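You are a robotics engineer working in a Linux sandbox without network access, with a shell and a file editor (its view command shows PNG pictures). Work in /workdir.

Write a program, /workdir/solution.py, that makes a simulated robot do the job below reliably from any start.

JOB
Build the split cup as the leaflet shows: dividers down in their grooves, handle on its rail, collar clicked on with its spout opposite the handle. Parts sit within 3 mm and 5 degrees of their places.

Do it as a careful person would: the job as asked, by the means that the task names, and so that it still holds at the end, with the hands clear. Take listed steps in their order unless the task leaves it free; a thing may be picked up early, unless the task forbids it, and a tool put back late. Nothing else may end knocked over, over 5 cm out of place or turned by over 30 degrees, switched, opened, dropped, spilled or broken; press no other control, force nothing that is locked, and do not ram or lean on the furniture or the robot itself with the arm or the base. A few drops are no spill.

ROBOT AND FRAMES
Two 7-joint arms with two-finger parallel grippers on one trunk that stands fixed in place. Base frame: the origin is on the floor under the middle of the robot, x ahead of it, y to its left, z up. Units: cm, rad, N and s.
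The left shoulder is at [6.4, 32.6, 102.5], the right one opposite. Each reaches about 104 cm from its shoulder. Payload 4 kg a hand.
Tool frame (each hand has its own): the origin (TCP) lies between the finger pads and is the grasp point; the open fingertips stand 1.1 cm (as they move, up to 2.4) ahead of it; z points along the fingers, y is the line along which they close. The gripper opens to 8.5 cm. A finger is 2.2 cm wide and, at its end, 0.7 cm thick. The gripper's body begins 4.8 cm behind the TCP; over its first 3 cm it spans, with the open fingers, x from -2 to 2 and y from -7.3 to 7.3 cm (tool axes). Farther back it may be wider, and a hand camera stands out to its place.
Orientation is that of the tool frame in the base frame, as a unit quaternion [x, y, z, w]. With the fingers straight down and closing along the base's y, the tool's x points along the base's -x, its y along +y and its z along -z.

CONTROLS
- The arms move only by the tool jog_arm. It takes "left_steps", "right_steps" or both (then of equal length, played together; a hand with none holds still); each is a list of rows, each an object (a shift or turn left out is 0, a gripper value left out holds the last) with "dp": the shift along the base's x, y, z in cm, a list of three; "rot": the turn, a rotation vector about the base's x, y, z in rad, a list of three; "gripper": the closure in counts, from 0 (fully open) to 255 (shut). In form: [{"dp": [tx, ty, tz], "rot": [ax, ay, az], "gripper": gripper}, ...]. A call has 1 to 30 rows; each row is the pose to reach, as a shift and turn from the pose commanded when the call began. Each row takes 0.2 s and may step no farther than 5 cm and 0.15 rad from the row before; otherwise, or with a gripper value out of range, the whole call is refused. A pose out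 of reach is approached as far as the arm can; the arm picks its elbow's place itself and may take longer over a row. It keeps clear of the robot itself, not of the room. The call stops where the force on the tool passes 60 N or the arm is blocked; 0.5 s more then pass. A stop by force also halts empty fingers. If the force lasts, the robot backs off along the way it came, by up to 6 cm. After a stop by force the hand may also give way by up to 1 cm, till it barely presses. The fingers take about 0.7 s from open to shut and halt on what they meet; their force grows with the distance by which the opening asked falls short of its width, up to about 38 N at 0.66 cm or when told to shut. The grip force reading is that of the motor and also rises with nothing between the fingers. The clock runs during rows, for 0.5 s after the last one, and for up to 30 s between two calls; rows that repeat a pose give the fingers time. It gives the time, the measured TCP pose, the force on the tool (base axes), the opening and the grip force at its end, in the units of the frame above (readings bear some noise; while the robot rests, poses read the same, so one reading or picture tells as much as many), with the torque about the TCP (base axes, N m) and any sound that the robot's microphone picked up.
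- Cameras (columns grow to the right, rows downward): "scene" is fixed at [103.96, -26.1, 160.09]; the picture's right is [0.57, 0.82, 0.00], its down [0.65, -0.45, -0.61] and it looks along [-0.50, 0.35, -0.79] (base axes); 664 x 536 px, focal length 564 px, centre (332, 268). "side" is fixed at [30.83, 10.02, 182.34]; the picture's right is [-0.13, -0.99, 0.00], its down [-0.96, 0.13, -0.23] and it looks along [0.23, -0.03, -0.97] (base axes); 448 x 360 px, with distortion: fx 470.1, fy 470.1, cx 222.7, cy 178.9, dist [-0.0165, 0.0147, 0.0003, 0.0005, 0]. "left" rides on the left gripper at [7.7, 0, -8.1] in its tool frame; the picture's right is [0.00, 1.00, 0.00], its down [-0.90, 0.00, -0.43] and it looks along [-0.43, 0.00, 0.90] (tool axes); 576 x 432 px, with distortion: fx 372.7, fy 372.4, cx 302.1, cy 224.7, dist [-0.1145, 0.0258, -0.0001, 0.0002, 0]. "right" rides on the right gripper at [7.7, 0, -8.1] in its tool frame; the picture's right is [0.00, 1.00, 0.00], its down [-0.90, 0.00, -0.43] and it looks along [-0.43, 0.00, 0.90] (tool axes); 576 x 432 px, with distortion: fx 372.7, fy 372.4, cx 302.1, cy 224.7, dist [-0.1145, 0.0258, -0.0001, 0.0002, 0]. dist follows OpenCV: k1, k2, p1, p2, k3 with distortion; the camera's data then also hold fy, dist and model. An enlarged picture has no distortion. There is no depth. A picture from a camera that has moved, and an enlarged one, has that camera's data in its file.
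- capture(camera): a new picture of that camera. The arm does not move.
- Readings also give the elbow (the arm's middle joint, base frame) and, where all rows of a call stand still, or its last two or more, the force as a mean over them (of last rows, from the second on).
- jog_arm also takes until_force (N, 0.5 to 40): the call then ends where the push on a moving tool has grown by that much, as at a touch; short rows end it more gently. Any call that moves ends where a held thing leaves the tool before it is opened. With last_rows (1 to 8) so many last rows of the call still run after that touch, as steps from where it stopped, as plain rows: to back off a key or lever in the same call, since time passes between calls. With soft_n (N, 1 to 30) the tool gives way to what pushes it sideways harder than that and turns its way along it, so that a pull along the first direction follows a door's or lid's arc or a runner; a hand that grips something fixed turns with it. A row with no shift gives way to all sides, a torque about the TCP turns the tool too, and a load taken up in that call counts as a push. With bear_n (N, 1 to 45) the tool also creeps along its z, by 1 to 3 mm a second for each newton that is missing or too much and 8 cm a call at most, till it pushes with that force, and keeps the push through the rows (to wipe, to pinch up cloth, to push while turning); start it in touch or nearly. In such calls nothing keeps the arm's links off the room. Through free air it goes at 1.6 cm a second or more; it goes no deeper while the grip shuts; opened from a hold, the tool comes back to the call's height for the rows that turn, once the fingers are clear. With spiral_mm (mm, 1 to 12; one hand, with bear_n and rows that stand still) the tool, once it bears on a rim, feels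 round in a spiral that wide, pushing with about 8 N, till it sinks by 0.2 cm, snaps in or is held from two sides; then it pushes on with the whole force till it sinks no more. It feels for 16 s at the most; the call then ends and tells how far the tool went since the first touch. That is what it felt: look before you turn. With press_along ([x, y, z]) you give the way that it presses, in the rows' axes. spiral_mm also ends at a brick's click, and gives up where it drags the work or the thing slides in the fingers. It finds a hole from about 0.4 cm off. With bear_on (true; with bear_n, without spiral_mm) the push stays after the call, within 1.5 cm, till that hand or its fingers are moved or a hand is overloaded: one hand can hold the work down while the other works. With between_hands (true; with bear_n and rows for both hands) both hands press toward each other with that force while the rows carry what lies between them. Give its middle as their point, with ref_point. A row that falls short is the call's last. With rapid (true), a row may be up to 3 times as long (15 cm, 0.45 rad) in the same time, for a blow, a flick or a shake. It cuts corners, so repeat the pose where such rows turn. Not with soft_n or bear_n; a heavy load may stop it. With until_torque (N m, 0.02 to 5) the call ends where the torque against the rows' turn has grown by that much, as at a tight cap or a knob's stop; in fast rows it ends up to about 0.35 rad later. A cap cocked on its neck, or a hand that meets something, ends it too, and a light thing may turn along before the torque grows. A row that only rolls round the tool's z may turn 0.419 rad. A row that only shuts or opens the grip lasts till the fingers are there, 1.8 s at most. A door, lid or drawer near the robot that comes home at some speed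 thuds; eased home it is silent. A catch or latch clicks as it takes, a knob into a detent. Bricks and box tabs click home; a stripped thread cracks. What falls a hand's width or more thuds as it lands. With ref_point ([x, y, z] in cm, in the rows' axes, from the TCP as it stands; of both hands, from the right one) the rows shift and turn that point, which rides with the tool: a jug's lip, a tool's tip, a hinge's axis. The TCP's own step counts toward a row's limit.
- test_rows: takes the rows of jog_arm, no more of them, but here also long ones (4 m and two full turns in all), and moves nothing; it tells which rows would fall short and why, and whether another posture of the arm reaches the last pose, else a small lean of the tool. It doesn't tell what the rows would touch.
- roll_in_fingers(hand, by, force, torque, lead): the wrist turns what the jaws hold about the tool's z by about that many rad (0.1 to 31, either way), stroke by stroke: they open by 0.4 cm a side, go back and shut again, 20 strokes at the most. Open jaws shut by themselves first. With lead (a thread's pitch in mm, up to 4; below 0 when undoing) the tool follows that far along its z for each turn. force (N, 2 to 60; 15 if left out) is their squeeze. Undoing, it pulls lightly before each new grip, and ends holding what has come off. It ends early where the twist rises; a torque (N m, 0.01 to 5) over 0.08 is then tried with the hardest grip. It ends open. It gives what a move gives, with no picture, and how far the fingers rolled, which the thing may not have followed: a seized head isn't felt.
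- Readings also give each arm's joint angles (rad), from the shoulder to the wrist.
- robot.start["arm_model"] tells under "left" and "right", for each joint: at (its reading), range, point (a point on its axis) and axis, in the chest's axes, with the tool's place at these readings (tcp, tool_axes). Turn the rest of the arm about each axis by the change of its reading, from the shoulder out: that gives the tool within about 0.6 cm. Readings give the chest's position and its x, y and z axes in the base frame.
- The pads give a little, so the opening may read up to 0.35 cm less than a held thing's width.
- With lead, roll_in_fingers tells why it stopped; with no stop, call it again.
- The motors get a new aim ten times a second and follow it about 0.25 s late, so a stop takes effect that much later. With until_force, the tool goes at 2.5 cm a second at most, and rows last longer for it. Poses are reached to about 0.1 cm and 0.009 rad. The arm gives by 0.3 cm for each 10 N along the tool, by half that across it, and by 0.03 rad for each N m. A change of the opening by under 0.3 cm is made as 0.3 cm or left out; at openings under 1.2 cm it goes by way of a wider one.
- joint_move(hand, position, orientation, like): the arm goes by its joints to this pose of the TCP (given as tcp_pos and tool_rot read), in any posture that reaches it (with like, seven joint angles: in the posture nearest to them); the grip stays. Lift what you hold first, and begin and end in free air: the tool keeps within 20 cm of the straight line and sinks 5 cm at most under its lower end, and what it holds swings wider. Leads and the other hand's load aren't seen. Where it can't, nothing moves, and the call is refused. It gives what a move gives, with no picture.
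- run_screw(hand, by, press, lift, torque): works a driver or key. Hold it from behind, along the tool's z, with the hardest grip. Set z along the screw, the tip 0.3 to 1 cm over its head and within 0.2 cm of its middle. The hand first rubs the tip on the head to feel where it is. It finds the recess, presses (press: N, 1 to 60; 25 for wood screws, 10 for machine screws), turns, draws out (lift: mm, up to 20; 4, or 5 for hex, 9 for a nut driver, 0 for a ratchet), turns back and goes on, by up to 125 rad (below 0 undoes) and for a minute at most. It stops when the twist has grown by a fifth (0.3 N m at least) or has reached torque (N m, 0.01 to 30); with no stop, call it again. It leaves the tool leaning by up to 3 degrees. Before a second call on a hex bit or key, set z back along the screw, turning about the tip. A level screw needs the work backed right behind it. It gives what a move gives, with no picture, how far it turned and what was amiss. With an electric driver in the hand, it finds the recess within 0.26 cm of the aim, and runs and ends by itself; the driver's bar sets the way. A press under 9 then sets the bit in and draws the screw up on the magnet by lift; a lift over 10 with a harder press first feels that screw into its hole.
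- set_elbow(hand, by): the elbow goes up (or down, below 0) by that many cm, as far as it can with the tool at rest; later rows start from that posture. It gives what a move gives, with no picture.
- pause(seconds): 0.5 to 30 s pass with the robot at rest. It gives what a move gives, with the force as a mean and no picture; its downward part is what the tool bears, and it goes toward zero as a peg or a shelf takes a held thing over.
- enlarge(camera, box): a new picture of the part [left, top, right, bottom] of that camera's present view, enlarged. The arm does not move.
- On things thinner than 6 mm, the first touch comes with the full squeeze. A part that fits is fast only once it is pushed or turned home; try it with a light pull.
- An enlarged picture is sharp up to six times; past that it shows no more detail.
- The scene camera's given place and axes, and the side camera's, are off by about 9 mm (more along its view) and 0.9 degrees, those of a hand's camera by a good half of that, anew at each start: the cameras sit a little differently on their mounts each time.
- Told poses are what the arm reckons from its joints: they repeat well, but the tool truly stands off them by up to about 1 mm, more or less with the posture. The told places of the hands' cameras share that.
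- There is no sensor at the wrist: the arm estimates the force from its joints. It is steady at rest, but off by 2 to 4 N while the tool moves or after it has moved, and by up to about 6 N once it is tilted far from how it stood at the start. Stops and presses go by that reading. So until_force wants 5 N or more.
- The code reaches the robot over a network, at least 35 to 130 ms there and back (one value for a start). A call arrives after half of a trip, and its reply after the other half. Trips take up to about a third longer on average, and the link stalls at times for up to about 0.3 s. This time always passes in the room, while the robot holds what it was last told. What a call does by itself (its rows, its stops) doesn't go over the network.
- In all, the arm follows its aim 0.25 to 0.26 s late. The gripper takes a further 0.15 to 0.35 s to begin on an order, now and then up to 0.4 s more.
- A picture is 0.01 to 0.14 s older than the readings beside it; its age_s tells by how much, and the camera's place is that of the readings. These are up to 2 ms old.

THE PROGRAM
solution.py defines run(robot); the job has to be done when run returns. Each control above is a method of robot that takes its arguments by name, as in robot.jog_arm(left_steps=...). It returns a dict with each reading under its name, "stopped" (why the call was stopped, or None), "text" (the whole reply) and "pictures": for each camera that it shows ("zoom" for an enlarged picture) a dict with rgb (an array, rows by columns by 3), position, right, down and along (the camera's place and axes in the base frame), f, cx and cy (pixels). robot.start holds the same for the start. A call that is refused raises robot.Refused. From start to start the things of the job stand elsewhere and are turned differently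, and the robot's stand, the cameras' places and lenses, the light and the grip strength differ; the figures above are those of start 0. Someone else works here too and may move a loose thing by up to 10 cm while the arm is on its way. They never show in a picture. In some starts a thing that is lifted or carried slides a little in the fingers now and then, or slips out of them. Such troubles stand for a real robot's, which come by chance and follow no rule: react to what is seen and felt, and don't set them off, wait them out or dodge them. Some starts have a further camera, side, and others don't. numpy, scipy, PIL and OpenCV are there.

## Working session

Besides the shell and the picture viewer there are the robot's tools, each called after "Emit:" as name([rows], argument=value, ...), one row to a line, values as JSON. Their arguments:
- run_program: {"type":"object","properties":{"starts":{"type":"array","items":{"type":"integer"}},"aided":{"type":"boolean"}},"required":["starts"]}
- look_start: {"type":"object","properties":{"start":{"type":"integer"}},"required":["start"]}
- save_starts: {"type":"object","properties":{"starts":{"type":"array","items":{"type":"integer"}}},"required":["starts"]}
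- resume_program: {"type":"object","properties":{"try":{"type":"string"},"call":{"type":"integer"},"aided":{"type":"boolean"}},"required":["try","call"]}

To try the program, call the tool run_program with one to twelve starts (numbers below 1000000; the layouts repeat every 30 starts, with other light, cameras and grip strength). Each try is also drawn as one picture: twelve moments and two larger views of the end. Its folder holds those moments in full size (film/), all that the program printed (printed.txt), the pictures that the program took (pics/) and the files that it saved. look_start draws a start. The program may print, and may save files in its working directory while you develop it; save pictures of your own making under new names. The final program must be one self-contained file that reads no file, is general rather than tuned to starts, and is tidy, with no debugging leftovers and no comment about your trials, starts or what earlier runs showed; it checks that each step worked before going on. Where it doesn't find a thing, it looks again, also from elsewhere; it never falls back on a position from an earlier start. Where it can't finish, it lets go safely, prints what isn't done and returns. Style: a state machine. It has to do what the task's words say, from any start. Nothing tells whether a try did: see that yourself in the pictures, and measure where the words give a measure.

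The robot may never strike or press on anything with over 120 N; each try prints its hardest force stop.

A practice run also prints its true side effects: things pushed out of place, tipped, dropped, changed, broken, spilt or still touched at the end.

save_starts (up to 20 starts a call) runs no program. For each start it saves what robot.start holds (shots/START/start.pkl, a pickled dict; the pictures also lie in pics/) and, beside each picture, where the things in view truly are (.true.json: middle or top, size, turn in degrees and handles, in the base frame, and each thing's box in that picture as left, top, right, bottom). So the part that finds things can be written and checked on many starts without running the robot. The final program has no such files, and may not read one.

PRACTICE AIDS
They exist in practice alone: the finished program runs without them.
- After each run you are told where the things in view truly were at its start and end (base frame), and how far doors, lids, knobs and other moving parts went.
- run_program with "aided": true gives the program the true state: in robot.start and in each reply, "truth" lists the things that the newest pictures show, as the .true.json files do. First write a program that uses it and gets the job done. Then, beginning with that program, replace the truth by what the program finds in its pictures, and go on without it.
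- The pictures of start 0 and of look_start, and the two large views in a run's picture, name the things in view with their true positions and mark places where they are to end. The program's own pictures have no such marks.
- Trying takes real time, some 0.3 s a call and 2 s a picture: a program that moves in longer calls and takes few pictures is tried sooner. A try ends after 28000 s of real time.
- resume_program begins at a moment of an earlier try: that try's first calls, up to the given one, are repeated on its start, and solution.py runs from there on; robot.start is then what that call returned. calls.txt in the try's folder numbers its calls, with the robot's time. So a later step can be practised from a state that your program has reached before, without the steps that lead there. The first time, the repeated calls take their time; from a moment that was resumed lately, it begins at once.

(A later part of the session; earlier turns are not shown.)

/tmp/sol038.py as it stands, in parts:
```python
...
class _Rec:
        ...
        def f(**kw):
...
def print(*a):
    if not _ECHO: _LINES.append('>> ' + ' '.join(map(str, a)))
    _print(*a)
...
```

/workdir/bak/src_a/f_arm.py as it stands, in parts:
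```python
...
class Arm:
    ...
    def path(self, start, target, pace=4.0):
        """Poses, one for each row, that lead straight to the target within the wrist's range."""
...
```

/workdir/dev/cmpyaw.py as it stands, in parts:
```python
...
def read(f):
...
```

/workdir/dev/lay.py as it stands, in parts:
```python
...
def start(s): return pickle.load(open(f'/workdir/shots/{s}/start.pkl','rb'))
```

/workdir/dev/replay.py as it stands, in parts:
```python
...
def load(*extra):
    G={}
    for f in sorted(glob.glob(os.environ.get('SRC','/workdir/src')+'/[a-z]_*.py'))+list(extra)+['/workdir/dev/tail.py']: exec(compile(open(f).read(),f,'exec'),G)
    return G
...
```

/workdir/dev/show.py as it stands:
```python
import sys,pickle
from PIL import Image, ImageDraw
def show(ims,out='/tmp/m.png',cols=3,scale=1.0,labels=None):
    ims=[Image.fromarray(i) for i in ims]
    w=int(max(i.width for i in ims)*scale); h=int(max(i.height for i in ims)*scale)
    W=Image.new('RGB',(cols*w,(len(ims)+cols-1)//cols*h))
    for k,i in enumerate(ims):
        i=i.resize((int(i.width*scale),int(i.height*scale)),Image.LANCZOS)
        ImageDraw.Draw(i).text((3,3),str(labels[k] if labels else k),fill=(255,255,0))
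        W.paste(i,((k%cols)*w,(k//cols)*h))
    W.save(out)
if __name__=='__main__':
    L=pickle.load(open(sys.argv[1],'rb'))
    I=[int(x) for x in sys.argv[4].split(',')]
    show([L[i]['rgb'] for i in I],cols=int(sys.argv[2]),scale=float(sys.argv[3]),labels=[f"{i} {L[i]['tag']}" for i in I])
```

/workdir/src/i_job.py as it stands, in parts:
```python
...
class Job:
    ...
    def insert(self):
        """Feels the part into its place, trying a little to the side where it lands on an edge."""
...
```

```bash
cd /workdir && cat > dev/drops.py <<'E'
import glob,re,pickle,sys,numpy as np
NM={'teal':'wide teal divider','pink':'narrow pink divider','handle':'purple cup handle','collar':'grey spout collar'}
for d in sorted(glob.glob('/workdir/runs/0[2-9]*')):
    try: notes=open(d+'/notes.txt').read(); start,log=pickle.load(open(d+'/rec.pkl','rb'))
    except: continue
    e=re.findall(r'edge ([\d.]+)',notes)
    for m in re.finditer(r'setback in (\w+): the (\w+) [a-z ]*slipped out[^\n]*\n\[(\d+)\] STATE',notes):
        n=int(m[3]); r=next(r for _,_,r in log[:n][::-1] if isinstance(r,dict) and 't' in r)
        pl=re.findall(r'plan (left|right) \S+ grasp t \[(.*?)\]',notes[:m.start()])[-1]; arm=pl[0]
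        inj='INJECTED' in notes[max(0,m.start()-300):m.start()]
        T=lambda k:[t for t in next((r['truth'] for _,_,r in log[:k][::-1] if isinstance(r,dict) and r.get('truth')),[]) if t['name']==NM[m[2]]]
        p=np.array(r[arm+'_tcp_pos']); a=T(n); b=T(n+30)
        if not a or len(a)!=len(b): print(d[-11:],m[1],m[2],'lost', (p-(float(e[-1]),0,76)).round(1)); continue
        i=int(np.argmin([np.linalg.norm((np.array(t['centre'])-p)[:2]) for t in a])); c=np.array(b[i]['centre'])
        print(d[-11:],'inj' if inj else 'nat',m[1],m[2],'gz',pl[1].split()[2],'tcp',(p-(float(e[-1]),0,76)).round(1),'moved',(c-p)[:2].round(1),'z',round(c[2]-76,1),'tilt',b[i].get('tilt'))
E
python3 dev/drops.py; python3 - <<'E'
import sys,glob; sys.path.insert(0,'/workdir/dev')
from show import show
from PIL import Image; import numpy as np
F=sorted(glob.glob('/workdir/runs/040_start50/pics/*.png'),key=lambda f:int(f.split('/')[-1].split('_')[0]))
print([f.split('/')[-1][:3] for f in F][40:])
F=F[-6:]
show([np.array(Image.open(f).convert('RGB')) for f in F],cols=3,scale=0.8,labels=[f.split('/')[-1] for f in F])
E
```

```text
/024_start1 nat pick teal gz 11.2 tcp [16.  37.9 14.9] moved [ 0.  -0.1] z 6.2 tilt 0
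/024_start6 nat align collar gz 4.1 tcp [ 19.6 -12.4  18.6] moved [-4.9 -0.2] z 2.2 tilt 0
/024_start7 nat align pink gz 11.18 tcp [16.5 16.5 17.8] moved [ 0.3 -2.1] z 6.2 tilt 2
025_start52 nat align teal gz 11.2 tcp [ 7.3 13.7 22.4] moved [-1.3 -0.1] z 11.1 tilt 42
/025_start6 nat pick pink gz 11.2 tcp [ 9.2 40.4 15. ] moved [-0.1 -0.1] z 6.2 tilt 1
/025_start6 nat align collar gz 4.1 tcp [13.9 -2.9 20. ] moved [ 3.7 -1.4] z 2.2 tilt 0
/025_start6 nat align collar gz 4.1 tcp [16.   0.6 20. ] moved [-1.   3.4] z 2.2 tilt 0
/025_start6 nat align collar gz 4.1 tcp [16.4  8.8 19.6] moved [0.9 1.4] z 1.9 tilt 6
026_start15 nat align pink gz 10.7 tcp [10.8 27.4 26. ] moved [ -1.6 -10.4] z 5.7 tilt 0
026_start52 nat align pink gz 10.7 tcp [ 9.3 29.4 26. ] moved [8.1 4.4] z 6.2 tilt 0
/026_start6 nat pick teal gz 10.7 tcp [17.5 40.3 14.4] moved [-0.  -0.5] z 6.2 tilt 0
027_start15 nat recover handle gz 4.95 tcp [15.3 24.6 24.1] moved [6.6 6.3] z 2.1 tilt 90
028_start16 inj align pink gz 10.7 tcp [11.2 19.6 15.2] moved [1.9 3.6] z 5.1 tilt 39
028_start16 nat recover pink gz 10.7 tcp [ 4.6  1.1 25.9] moved [ -6.8 -11.7] z 1.0 tilt 90
028_start16 nat recover pink gz 3.5 tcp [-1.5 -9.1  7.6] moved [-1.  -1.3] z 1.0 tilt 90
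028_start16 nat recover pink gz 3.5 tcp [ 1.  -7.  10.7] moved [-1.7  1.1] z 3.4 tilt 90
028_start16 nat align handle gz 4.94 tcp [17.2 -8.   9.5] moved [-2.2  0.5] z 2.5 tilt 0
028_start19 inj align pink gz 10.7 tcp [12.8 14.6 15.2] moved [3.5 5.5] z 6.2 tilt 0
028_start21 inj align pink gz 10.67 tcp [15.8 11.2 15.4] moved [-0.7 -7.2] z 3.1 tilt 90
028_start22 inj align collar gz 3.15 tcp [15.7  0.5  7.9] moved [0.4 6.1] z 2.2 tilt 0
028_start24 inj align collar gz 3.15 tcp [10.  -7.   6.9] moved [ 0.8 -3.4] z 2.2 tilt 0
028_start25 inj align teal gz 10.7 tcp [16.3 22.5 15.3] moved [-0.  0.] z 5.3 tilt 0
028_start26 inj align collar gz 2.99 tcp [ 15.9 -14.8  11.4] moved [-3.2  1.7] z 2.2 tilt 0
028_start28 inj align pink gz 10.7 tcp [12.2 29.6 15.1] moved [ 5.2 -1.6] z 6.2 tilt 0
028_start29 inj align handle gz 4.95 tcp [  4.2 -14.2  11.8] moved [-23.8  60.7] z -75.0 tilt 90
028_start31 inj align teal gz 10.7 tcp [16.   8.5 15.2] moved [ 0.2 -2.7] z 0.1 tilt 90
028_start32 inj align teal gz 10.7 tcp [16.3 24.6 15.3] moved [0.7 0.4] z 0.1 tilt 90
028_start33 inj align teal gz 10.68 tcp [ 8.1 -0.1 22.2] moved [-3.8  0.5] z 8.6 tilt 90
031_start28 nat hand_over pink gz 3.5 tcp [10.8 31.  16. ] moved [-4.4 -5.2] z 1.0 tilt 90
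031_start28 nat hand_over pink gz 3.5 tcp [ 6.3  4.6 16. ] moved [7.4 3.8] z 0.6 tilt 93
035_start28 nat hand_over pink gz 5.2 tcp [14.  39.   8.2] moved [-1.1 -1.7] z 2.4 tilt 75
038_start34 inj align teal gz 10.7 tcp [15.9 16.7 16.8] moved [ 2.4 -4.9] z 0.1 tilt 90
038_start36 inj align handle gz 4.95 tcp [11.5  4.5 10.9] moved [ 5.4 -4.3] z 3.0 tilt 90
038_start37 nat pick teal gz 10.68 tcp [15.5 27.8 15.6] moved [0.  0.1] z 6.2 tilt 0
038_start37 nat pick teal gz 10.68 tcp [15.5 27.8 16.2] moved [-0.2  0.5] z 6.2 tilt 2
038_start37 inj align collar gz 2.99 tcp [13.  -9.6 17.5] moved [5.5 0.9] z 1.8 tilt 8
038_start38 inj align teal gz 10.7 tcp [16.1 15.2 22.2] moved [-6.1  1.1] z 0.7 tilt 87
038_start39 inj pick teal gz 10.7 tcp [ 7.6 11.8 15.5] moved [0.  0.1] z 6.2 tilt 0
038_start40 inj align teal gz 10.7 tcp [12.7  6.6 16.7] moved [ 5.7 -4.2] z 0.6 tilt 93
038_start40 nat hand_over teal gz 5.2 tcp [19.8  1.5  8. ] moved [-1.1 -0.6] z 0.1 tilt 90
038_start43 nat align teal gz 10.7 tcp [10.5 16.2 16.8] moved [-1.8 -2.4] z 4.6 tilt 47
038_start43 inj align pink gz 10.7 tcp [13.2 16.9 16.8] moved [3.1 3.2] z 6.2 tilt 2
038_start43 nat pick pink gz 10.7 tcp [15.6 18.9 16.4] moved [ 0.3 -0. ] z 6.2 tilt 1
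038_start44 inj align collar gz 2.99 tcp [ 10.9 -20.8   9.5] moved [-1.1 -5. ] z 2.1 tilt 12
038_start45 inj align teal gz 10.7 tcp [12.8 27.8 22.2] moved [3.1 0.8] z 4.5 tilt 33
038_start46 inj align pink gz 10.7 tcp [16.   4.5 16.7] moved [ 1.6 -2. ] z 0.1 tilt 90
038_start46 nat set_down pink gz 3.95 tcp [18.9  5.8  5.9] moved [-0.4 -4.6] z 0.1 tilt 90
038_start46 nat recover pink gz 10.7 tcp [-13.1 -45.9  32. ] moved [29.8 40. ] z 0.7 tilt 84
038_start47 inj align collar gz 2.99 tcp [11.5 -8.8 17.6] moved [1.6 2.5] z 2.2 tilt 0
040_start48 nat pick teal gz 10.7 tcp [ 9.  14.7 16.8] moved [-0.2 -0.1] z 6.2 tilt 2
040_start48 nat insert teal gz 10.7 tcp [ 7.9 -2.4 14.8] moved [ 0. -0.] z 5.7 tilt 0
040_start48 nat align teal gz 10.7 tcp [ 9.9  8.7 16.8] moved [-9.4  7.9] z -75.9 tilt 90
040_start53 nat align pink gz 10.7 tcp [14.7 20.7 16.8] moved [2.2 6.1] z 6.2 tilt 0
040_start55 nat align teal gz 10.7 tcp [12.6 36.2 16.7] moved [6.  5.7] z 2.4 tilt 90
040_start57 nat align teal gz 10.7 tcp [ 9.8 22.2 16.7] moved [ 4.5 -5.1] z 0.1 tilt 90
040_start57 nat hand_over teal gz 5.2 tcp [15.3 18.8 13.7] moved [2.9 0.7] z 0.6 tilt 95
040_start57 nat pick teal gz 3.95 tcp [15.9 21.2  6. ] moved [ 1.9 -1.3] z 0.6 tilt 95
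040_start57 nat align pink gz 10.7 tcp [11.2 29.5 16.7] moved [4.3 1.4] z 6.2 tilt 0
040_start57 nat set_down pink gz 3.95 tcp [ 7.4 21.7  2.8] moved [-2.3 -3.1] z 0.1 tilt 90
040_start57 nat set_down pink gz 3.95 tcp [ 6.3 21.4  6.8] moved [-3.2 -2.6] z 0.1 tilt 90
040_start64 nat align teal gz 10.7 tcp [16.4 15.8 16.8] moved [1.9 2.2] z 0.6 tilt 90
040_start64 nat pick teal gz 3.5 tcp [17.2 16.6  6.8] moved [-0.3  0.5] z 0.1 tilt 90
040_start64 nat hand_over teal gz 1.8 tcp [14.6 14.4  9.3] moved [1.6 1.4] z 0.1 tilt 90
040_start67 nat align teal gz 10.7 tcp [10.7 19.3 16.6] moved [-1.7  5.5] z 5.9 tilt 19
['198', '199', '207', '208', '216', '219', '225', '241', '244', '247', '256', '259', '262', '268', '271', '275', '279', '282', '293', '304', '308', '330', '333', '336', '343', '346', '350', '358', '361', '365', '369', '372', '377', '389', '406', '410', '413', '420', '423', '426', '432', '435', '438', '442', '445', '450', '463', '466', '469', '476', '480', '483', '489', '492', '495', '499', '502', '513', '524', '529']
```

View /tmp/m.png

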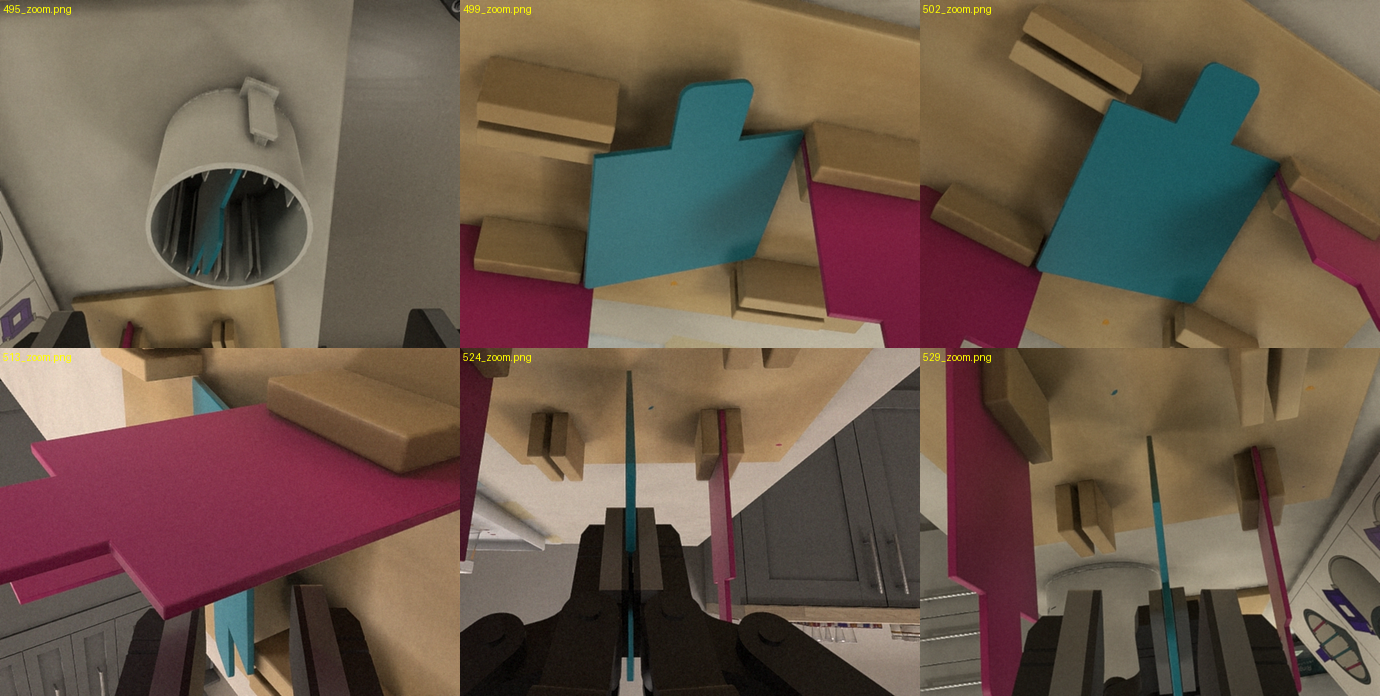

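```bash
cd /workdir && ls && ls src dev bak && wc -l src/*.py && cat dev/build.sh && cat dev/tail.py
```

```text
bak
dev
pics
runs
shots
solution.py
src
start0
bak:
sol_024.py
sol_025.py
sol_026.py
src_a
src_b
src_c
src_d
src_e
src_f
src_g
src_h
src_i
src_j

dev:
ba.py
base.py
brief.sh
build.sh
calls.py
cmpyaw.py
coarse.py
collar_views.pkl
collaryaw.py
cupyaw.py
dbg.py
drops.py
ed.py
fake.py
firstloose.py
geo2.py
geo3.py
geo_cup.py
geo_parts.py
inhand.py
inject.py
joints.py
lay.py
lib.py
mkresume.py
mont.py
moved.py
moves.py
planall.py
reall.sh
relerr.py
replay.py
resume.py
resume15.py
sb.py
show.py
surv.py
tail.py
x_geo.py
x_survey.py

src:
a_geom.py
b_shape.py
c_parts.py
d_fit.py
e_find.py
f_arm.py
g_things.py
h_bench.py
i_job.py
    93 src/a_geom.py
    80 src/b_shape.py
   138 src/c_parts.py
   247 src/d_fit.py
   178 src/e_find.py
   217 src/f_arm.py
   139 src/g_things.py
   290 src/h_bench.py
   671 src/i_job.py
  2053 total
#!/bin/bash
# dev/build.sh [extra files]: development build with recorder
cd /workdir; cat src/[a-z]_*.py "$@" dev/tail.py > solution.py; python3 -m py_compile solution.py && rm -rf __pycache__


# ======================= development only =======================
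import pickle as _pickle, time as _time, traceback as _tb
np.set_printoptions(suppress=True, precision=2, linewidth=170)
def desc(T): return f"{T[:3,3].round(2)} yaw {math.degrees(heading_of(T[:3,0])):.1f} tilt {math.degrees(angle_between(T[:3,2],UP)):.1f}"
def mdesc(T): return f"t {T[:3,3].round(2)} r {np.degrees(rotvec(T)).round(2)}"
class _Rec:
    def __init__(s, robot):
        s.r = robot; s.Refused = robot.Refused; s.start = robot.start; s.log = []; s.n = 0; s.truth = {}; s.pics = 0
        s.see(robot.start)
    def see(s, r):
        for t in r.get('truth') or []:
            s.truth.setdefault(t['name'], [])
        for n in {t['name'] for t in r.get('truth') or []}: s.truth[n] = [t for t in r['truth'] if t['name'] == n]
    def __getattr__(s, name):
        def f(**kw):
            s.n += 1
            try: r = getattr(s.r, name)(**kw)
            except s.r.Refused as e:
                s.log.append((name, kw, str(e))); raise
            s.see(r)
            s.log.append((name, kw, {**r, 'pictures': {k: {a: b for a, b in v.items() if a != 'rgb'} for k, v in r.get('pictures', {}).items()}}))
            odd = [l for l in r['text'].split('\n') if not l.startswith(('left_', 'right_', 'chest', 't:', 'taken')) and 'joints allow' not in l and 'times; it has' not in l and 'every row is in' not in l and 'changed by as much as was asked' not in l]
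            if odd: note('   !', name, [o[:150] for o in odd])
            return r
        return f
_REC = None
_LINES = []
_ECHO = False
_print = print
def print(*a):
    if not _ECHO: _LINES.append('>> ' + ' '.join(map(str, a)))
    _print(*a)
def note(*a):
    _LINES.append(' '.join(map(str, (f'[{_REC.n}]' if _REC else '', *a))).replace('np.float64', ''))
    if _ECHO: print(_LINES[-1])
def off(thing, frame):
    name = {'cup': 'white split cup', 'teal divider': 'wide teal divider', 'pink divider': 'narrow pink divider', 'handle': 'purple cup handle', 'collar': 'grey spout collar'}[thing.name]
    T = _REC.truth.get(name) if _REC else None
    if not T: return ''
    c = apply(frame, thing.middle); t = min(T, key=lambda t: np.linalg.norm(c - t['centre']))
    dy = (math.degrees(heading_of(frame[:3, 0])) - t.get('yaw', 0) + (0 if thing.name == 'collar' else 180)) % 360 - 180
    if 'div' in thing.name: dy = (dy + 90) % 180 - 90
    return f"<off {(c - t['centre']).round(2)} {dy:.1f} true tilt {t.get('tilt')}>"
_run = run
def run(robot):
    global _REC, _ECHO
    _ECHO = type(robot).__name__ == 'Replay'
    _REC = _Rec(robot); t = _time.process_time()
    try: _run(_REC)
    finally:
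        print('cpu', round(_time.process_time() - t))
        if not _ECHO:
            _pickle.dump((robot.start, _REC.log), open('rec.pkl', 'wb')); open('notes.txt', 'w').write('\n'.join(_LINES) + '\n')
```

```bash
cd /workdir && cat src/a_geom.py src/b_shape.py src/c_parts.py
```

```text
import contextlib
import itertools
import math
from dataclasses import dataclass
from typing import NamedTuple

import cv2
import numpy as np
from scipy import ndimage
from scipy.spatial import ConvexHull
from scipy.spatial.distance import cdist
from scipy.spatial.transform import Rotation

# ---------------------------------------------------------------- poses

rad = math.radians
UP = np.array([0.0, 0.0, 1.0])


def unit(v):
    return v / max(np.linalg.norm(v), 1e-12)


def wrap(angle):
    return (angle + math.pi) % (2 * math.pi) - math.pi


def rotvec(matrix):
    return Rotation.from_matrix(matrix[:3, :3]).as_rotvec()


def pose(position=(0, 0, 0), turn=(0, 0, 0)):
    """4x4 pose from a position and a rotation vector."""
    result = np.eye(4)
    result[:3, :3] = Rotation.from_rotvec(np.array(turn, float)).as_matrix()
    result[:3, 3] = position
    return result


def spin(x=0.0, y=0.0, z=0.0):
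    return pose(turn=(x, y, z))


def shift(x=0.0, y=0.0, z=0.0):
    return pose((x, y, z))


def inverse(frame):
    return np.linalg.inv(frame)


def apply(frame, points):
    return np.asarray(points, float) @ frame[:3, :3].T + frame[:3, 3]


def apart(a, b):
    """Distance and angle between two poses."""
    return np.linalg.norm(a[:3, 3] - b[:3, 3]), np.linalg.norm(rotvec(inverse(a) @ b))


def heading_of(v):
    return math.atan2(v[1], v[0])


def toward(angle):
    return np.array([math.cos(angle), math.sin(angle), 0.0])


def angle_between(a, b):
    return math.atan2(np.linalg.norm(np.cross(a, b)), np.dot(a, b))


def swing(a, b):
    """Rotation vector of the shortest turn from direction a to direction b."""
    return unit(np.cross(a, b)) * angle_between(a, b)


def straight(start, target, pace, turns=0):
    """Poses, one for each row, that lead to the target, with so many whole twists on top."""
    lean = swing(start[:3, 2], target[:3, 2])
    twist = rotvec(inverse(pose(turn=lean) @ start) @ target)[2] + 2 * math.pi * turns
    travel = target[:3, 3] - start[:3, 3]
    turning = math.hypot(twist, np.linalg.norm(lean))
    count = max(1, math.ceil(max(np.linalg.norm(travel) / pace, turning / 0.13)))
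    return [pose(start[:3, 3] + travel * s, lean * s) @ pose(turn=rotvec(start)) @ spin(z=twist * s)
            for s in np.arange(1, count + 1) / count]


def tool_down(position, heading, pitch=0.0):
    """Fingers down, the camera facing `heading`; pitch swings the fingers that way."""
    return pose(position, (0, 0, heading)) @ spin(y=math.pi - pitch)


# ---------------------------------------------------------------- shapes

class Shape:
    """A thing as convex solids, which hide what lies behind them, and sampled edges."""

    def __init__(self, channel=(0.33, 0.34, 0.33), outline_only=False):
        self.channel = np.array(channel, np.float32)
        self.outline_only = outline_only
        self.solids = []
        self.planes = np.zeros((0, 8, 4))
        self.points = np.zeros((0, 3))
        self.tangents = np.zeros((0, 3))
        self.dark_sides = np.zeros((0, 3))
        self.radii = np.zeros(0)
        self.groups = np.zeros(0, int)

    def solid(self, corners):
        corners = np.array(corners, float)
        planes = np.unique(ConvexHull(corners).equations.round(6), axis=0)
        self.solids.append(corners)
        self.planes = np.concatenate([self.planes, np.resize(planes, (1, 8, 4))])

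    def box(self, xs, ys, zs):
        self.solid(list(itertools.product(xs, ys, zs)))

    def tube(self, radii, zs, start=0.0, end=2 * math.pi, pieces=24):
        for a, b in itertools.pairwise(np.linspace(start, end, pieces + 1)):
            self.solid([toward(t) * r + UP * z for t in (a, b) for r in radii for z in zs])

    def samples(self, points, tangents, dark_sides, radius, group):
        self.points = np.vstack([self.points, points])
        self.tangents = np.vstack([self.tangents, np.broadcast_to(tangents, points.shape)])
        self.dark_sides = np.vstack([self.dark_sides, np.broadcast_to(dark_sides, points.shape)])
        self.radii = np.r_[self.radii, np.full(len(points), radius)]
        self.groups = np.r_[self.groups, np.full(len(points), group)]

    def line(self, a, b, count, radius=0.0, group=0, dark_side=(0, 0, 0)):
        """A straight edge; `radius` is that of its rounding, about the line from a to b."""
        a, b = np.array(a, float), np.array(b, float)
        share = (np.arange(count)[:, None] + 1) / (count + 1)
        self.samples(a + (b - a) * share, unit(b - a), dark_side, radius, group)

    def arc(self, r, z, count, start=0.0, end=2 * math.pi, group=0, dark_side=0):
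        """A round edge; dark_side is 1 where it is darker outside, -1 inside, 0 either."""
        t = start + (end - start) * (np.arange(count) + 0.5) / count
        radial = np.c_[np.cos(t), np.sin(t), np.zeros(count)]
        self.samples(radial * r + UP * z, np.cross(UP, radial), radial * dark_side, 0.0, group)

    def prism(self, outline, along, counts, radius=0.0):
        """The edges of a closed outline swept by the vector `along`."""
        outline = np.array(outline, float)
        for a, b, count in zip(outline, np.roll(outline, -1, 0), counts):
            self.line(a, b, count, radius)
            self.line(a + along, b + along, count, radius)
            self.line(a, a + along, round(np.linalg.norm(along) * 2.5), radius)

    def crossed(self, eye, points, until):
        """Whether each ray from eye to its point, up to that share of its length, meets a solid."""
        normals, offsets = self.planes[..., :3].reshape(-1, 3), self.planes[..., 3].ravel()
        start = normals @ eye + offsets
        rate = (points - eye) @ normals.T
        rate[np.abs(rate) < 1e-9] = 1e-9
        cut = -start / rate
        grid = (len(points), len(self.planes), 8)
        enter = np.where(rate < 0, cut, 0.0).reshape(grid).max(2)
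        leave = np.where(rate > 0, cut, np.inf).reshape(grid).min(2)
        return (enter < np.minimum(leave, np.reshape(until, (-1, 1)))).any(1)

    def distance(self, points):
        """Distance of each point from the nearest solid (a lower bound; negative inside)."""
        normals, offsets = self.planes[..., :3].reshape(-1, 3), self.planes[..., 3].ravel()
        by_faces = (points @ normals.T + offsets).reshape(len(points), -1, 8).max(2)
        low, high = np.array([(solid.min(0), solid.max(0)) for solid in self.solids]).swapaxes(0, 1)
        by_box = np.linalg.norm(points[:, None] - np.clip(points[:, None], low, high), axis=2)
        return np.where(by_box > 0, np.maximum(by_faces, by_box), by_faces).min(1)

    def corners(self):
        return np.concatenate(self.solids)


# The cup's origin is the middle of its foot; its x points at the rail. Lengths are in cm.
CUP_INNER, CUP_OUTER, CUP_HEIGHT, CUP_FLOOR = 4.19, 4.48, 8.5, 0.4
CUP_DARK = 3.0  # below this height, nothing inside the cup can be made out
GROOVES = {"teal": 0.9, "pink": 2.6}
RAIL_X, RAIL_FOOT, RAIL_TOP = 5.05, 1.43, 6.55
RIM, OUTER_RIM, RIBS, RAIL = range(4)
DIVIDER_HEIGHT, DIVIDER_SHOULDER, DIVIDER_HALF, TAB_HALF = 10.6, 7.9, 0.11, 1.3
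DIVIDER_WIDTHS = {"teal": 8.0, "pink": 6.2}
HANDLE_HEIGHT = 5.0
COLLAR_INNER, COLLAR_OUTER, COLLAR_SKIRT, COLLAR_HEIGHT = 4.1, 4.42, 1.2, 2.6
BODY, SPOUT = range(2)
HAND_CAMERA = (8.2, 0, -9.2)  # the middle of its body, in the tool frame
CHANNELS = {"teal": (-1, 0, 1), "pink": (1, -2, 1), "purple": (0, -1, 1)}


def cup_shape():
    shape = Shape()
    shape.tube((CUP_INNER, CUP_OUTER), (0, CUP_HEIGHT))
    shape.tube((0, CUP_OUTER), (0, CUP_DARK), pieces=8)
    shape.arc(CUP_INNER, CUP_HEIGHT, 90, group=RIM, dark_side=-1)
    shape.arc(CUP_OUTER, CUP_HEIGHT, 60, group=OUTER_RIM, dark_side=1)
    for mirror in itertools.product((1, -1), (1, -1), (1,)):
        m = np.array(mirror)
        for (groove, end), side in itertools.product(zip(GROOVES.values(), (3.49, 2.59)), (1, -1)):
            near, far = groove + side * 0.145, groove + side * 0.355
            wall = math.sqrt(CUP_INNER ** 2 - far ** 2)
            section = ((near, CUP_FLOOR), (far, CUP_FLOOR), (near, 7.7), (far, 8.27))
            shape.solid([m * (x, y, z) for x in (end, wall) for y, z in section])
            for y, z in section[2:]:
                shape.line(m * (end, y, CUP_DARK), m * (end, y, z), 6, group=RIBS)
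                shape.line(m * (end, y, z), m * (wall, y, z), 2, group=RIBS)
    shape.box((4.9, 5.2), (-0.7, 0.7), (RAIL_FOOT, 6.3))
    shape.box((4.4, 4.9), (-0.25, 0.25), (RAIL_FOOT, 6.3))
    shape.box((4.4, 5.62), (-1.04, 1.04), (0.93, RAIL_FOOT))
    for side in (-1, 1):
        for x in (4.9, 5.2):
            shape.line((x, 0.7 * side, RAIL_FOOT), (x, 0.7 * side, 6.3), 16, group=RAIL)
        shape.line((4.5, 1.04 * side, RAIL_FOOT), (5.62, 1.04 * side, RAIL_FOOT), 4, group=RAIL)
    shape.line((5.62, -1.04, 0.93), (5.62, 1.04, 0.93), 7, group=RAIL)
    return shape


def divider_shape(colour):
    """Origin at the middle of the lower edge, x along the width."""
    shape = Shape(CHANNELS[colour], outline_only=True)
    w, t, tab = DIVIDER_WIDTHS[colour] / 2, DIVIDER_HALF, TAB_HALF
    low, top = DIVIDER_SHOULDER, DIVIDER_HEIGHT
    shape.box((-w, w), (-t, t), (0, low))
    shape.box((-tab, tab), (-t, t), (low, top))
    for y in (-t, t):
        for k in (1, -1):
            shape.line((k * w, y, 0.3), (k * w, y, low), 18)
            shape.line((k * w, y, low), (k * tab, y, low), 7)
            shape.line((k * tab, y, low), (k * tab, y, top - 0.3), 6)
        shape.line((0.2 - w, y, 0), (w - 0.2, y, 0), 14)
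        shape.line((0.3 - tab, y, top), (tab - 0.3, y, top), 6)
    return shape


def handle_shape():
    """Origin at the lower end of the slot, x toward the loop."""
    shape = Shape(CHANNELS["purple"], outline_only=True)
    height, rounding = (0, HANDLE_HEIGHT), 0.12
    for k in (1, -1):
        shape.box((-0.45, 0.2), (0.74 * k, 1.04 * k), height)
        shape.box((-0.45, -0.2), (0.33 * k, 0.74 * k), height)
    shape.box((0.2, 0.52), (-1.04, 1.04), height)
    half = [(-0.2, 0.33), (-0.45, 0.33), (-0.45, 1.04), (0.52, 1.04)]
    outline = [(x, y, 0) for x, y in half] + [(x, -y, 0) for x, y in half[::-1]]
    shape.prism(outline, UP * HANDLE_HEIGHT, (0, 3, 4, 8, 4, 3, 0, 0))
    loop = ((0.52, 0.18), (3.66, 0.18), (3.66, 4.82), (0.52, 4.82),
            (0.52, 4.38), (3.0, 4.38), (3.0, 0.62), (0.52, 0.62))
    for xs, zs in (((0.52, 3.66), (0.18, 0.62)), ((0.52, 3.66), (4.38, 4.82)),
                   ((3.0, 3.66), (0.18, 4.82))):
        shape.box(xs, (-0.675, 0.675), zs)
    shape.prism([(x, -0.675, z) for x, z in loop], np.array([0, 1.35, 0]),
                (10, 14, 10, 0, 6, 8, 6, 0), rounding)
    return shape


def collar_shape():
    """Origin in the middle of the skirt's lower end, x toward the spout."""
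    shape = Shape((1, 0, 0))
    inner, outer, skirt, flange, top = COLLAR_INNER, COLLAR_OUTER, COLLAR_SKIRT, 1.53, COLLAR_HEIGHT
    gap, tip, lip = (0.62, 2 * math.pi - 0.62), 6.79, 1.92
    shape.tube((4.58, 4.85), (0.04, skirt))
    shape.tube((inner, 4.83), (skirt, flange))
    shape.tube((inner, outer), (flange, top), *gap, 20)
    shape.solid([(inner, y, z) for y in (-2.2, 2.2) for z in (skirt, flange)]
                + [(tip, y, z) for y in (-0.74, 0.74) for z in (lip, lip + 0.2)])
    for k in (1, -1):
        shape.solid([(4, k * y, z) for y in (1.92, 2.67) for z in (skirt, top)]
                    + [(tip, k * y, z) for y in (0.43, 0.74) for z in (lip, top)])
        shape.line((4, k * 2.67, top), (tip, k * 0.74, top), 14, group=SPOUT)
        shape.line((4, k * 1.92, top), (tip, k * 0.43, top), 8, group=SPOUT)
        shape.line((4, k * 2.67, skirt), (tip, k * 0.74, lip), 8, group=SPOUT)
    shape.line((tip, -0.74, lip), (tip, 0.74, lip), 5, group=SPOUT)
    shape.arc(inner, top, 60, *gap)
    shape.arc(outer, top, 60, *gap)
    shape.arc(4.83, flange, 40, *gap)
    shape.arc(inner, skirt, 50)
    shape.arc(4.85, 0.04, 60, dark_side=-1)
    shape.arc(4.58, 0.04, 60, dark_side=1)
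    return shape


def fingertip(gap):
    """How far the fingertips stand ahead of the TCP at this opening."""
    return 2.4 - 1.3 * (gap / 8.52) ** 2


def hand_shape(gap):
    """The hand in its tool frame, a little oversize, as it hides things from a camera."""
    shape, tip, half = Shape(), fingertip(gap), gap / 2
    for k in (1, -1):
        shape.box((-1.25, 1.25), (k * max(half - 0.08, 0), k * (half + 1.4)), (tip - 4, tip + 0.15))
        shape.solid([(x, k * y, z) for x in (-1.9, 1.9) for y, z in (
            (half + 0.3, tip - 1.7), (half + 1.8, tip - 1.7), (half + 0.3, -7), (7.5, -5))])
    shape.box((-4.0, 4.0), (-4.5, 4.5), (-30, -7))
    return shape


def hand_spheres(gap):
    """The hand, its camera and the wrist as rows of x, y, z and radius in the tool frame."""
    tip, half = fingertip(gap), gap / 2
    spheres = [(x, k * (half + 0.37), tip - back, 0.42) for k in (1, -1)
               for x in (-0.75, 0, 0.75) for back in (0.4, 1.1, 1.8, 2.5)]
    for k in (1, -1):
        spheres += [(x, k * (half + 0.95), tip - back, 0.35)
                    for x in (-0.4, 0.4) for back in (0.65, 1.3, 2.0, 2.7)]
        spheres += [(0, k * (half + 1.2), tip - 4.2, 1.3), (0, k * (half + 2.2), tip - 5.2, 1.5),
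                    (0, k * (half / 2 + 3.2), -4.5, 1.8)]
    spheres += [(0, y, -6.8, 2.0) for y in (-5.3, -2.6, 0, 2.6, 5.3)]
    spheres += [(0, 0, z, 4.7) for z in (-12, -17, -22, -27, -31)]
    spheres += [(*HAND_CAMERA, 3.1), (5.5, 0, -12, 2.0), (6, 0, -18, 4.5)]
    return np.array(spheres)
```

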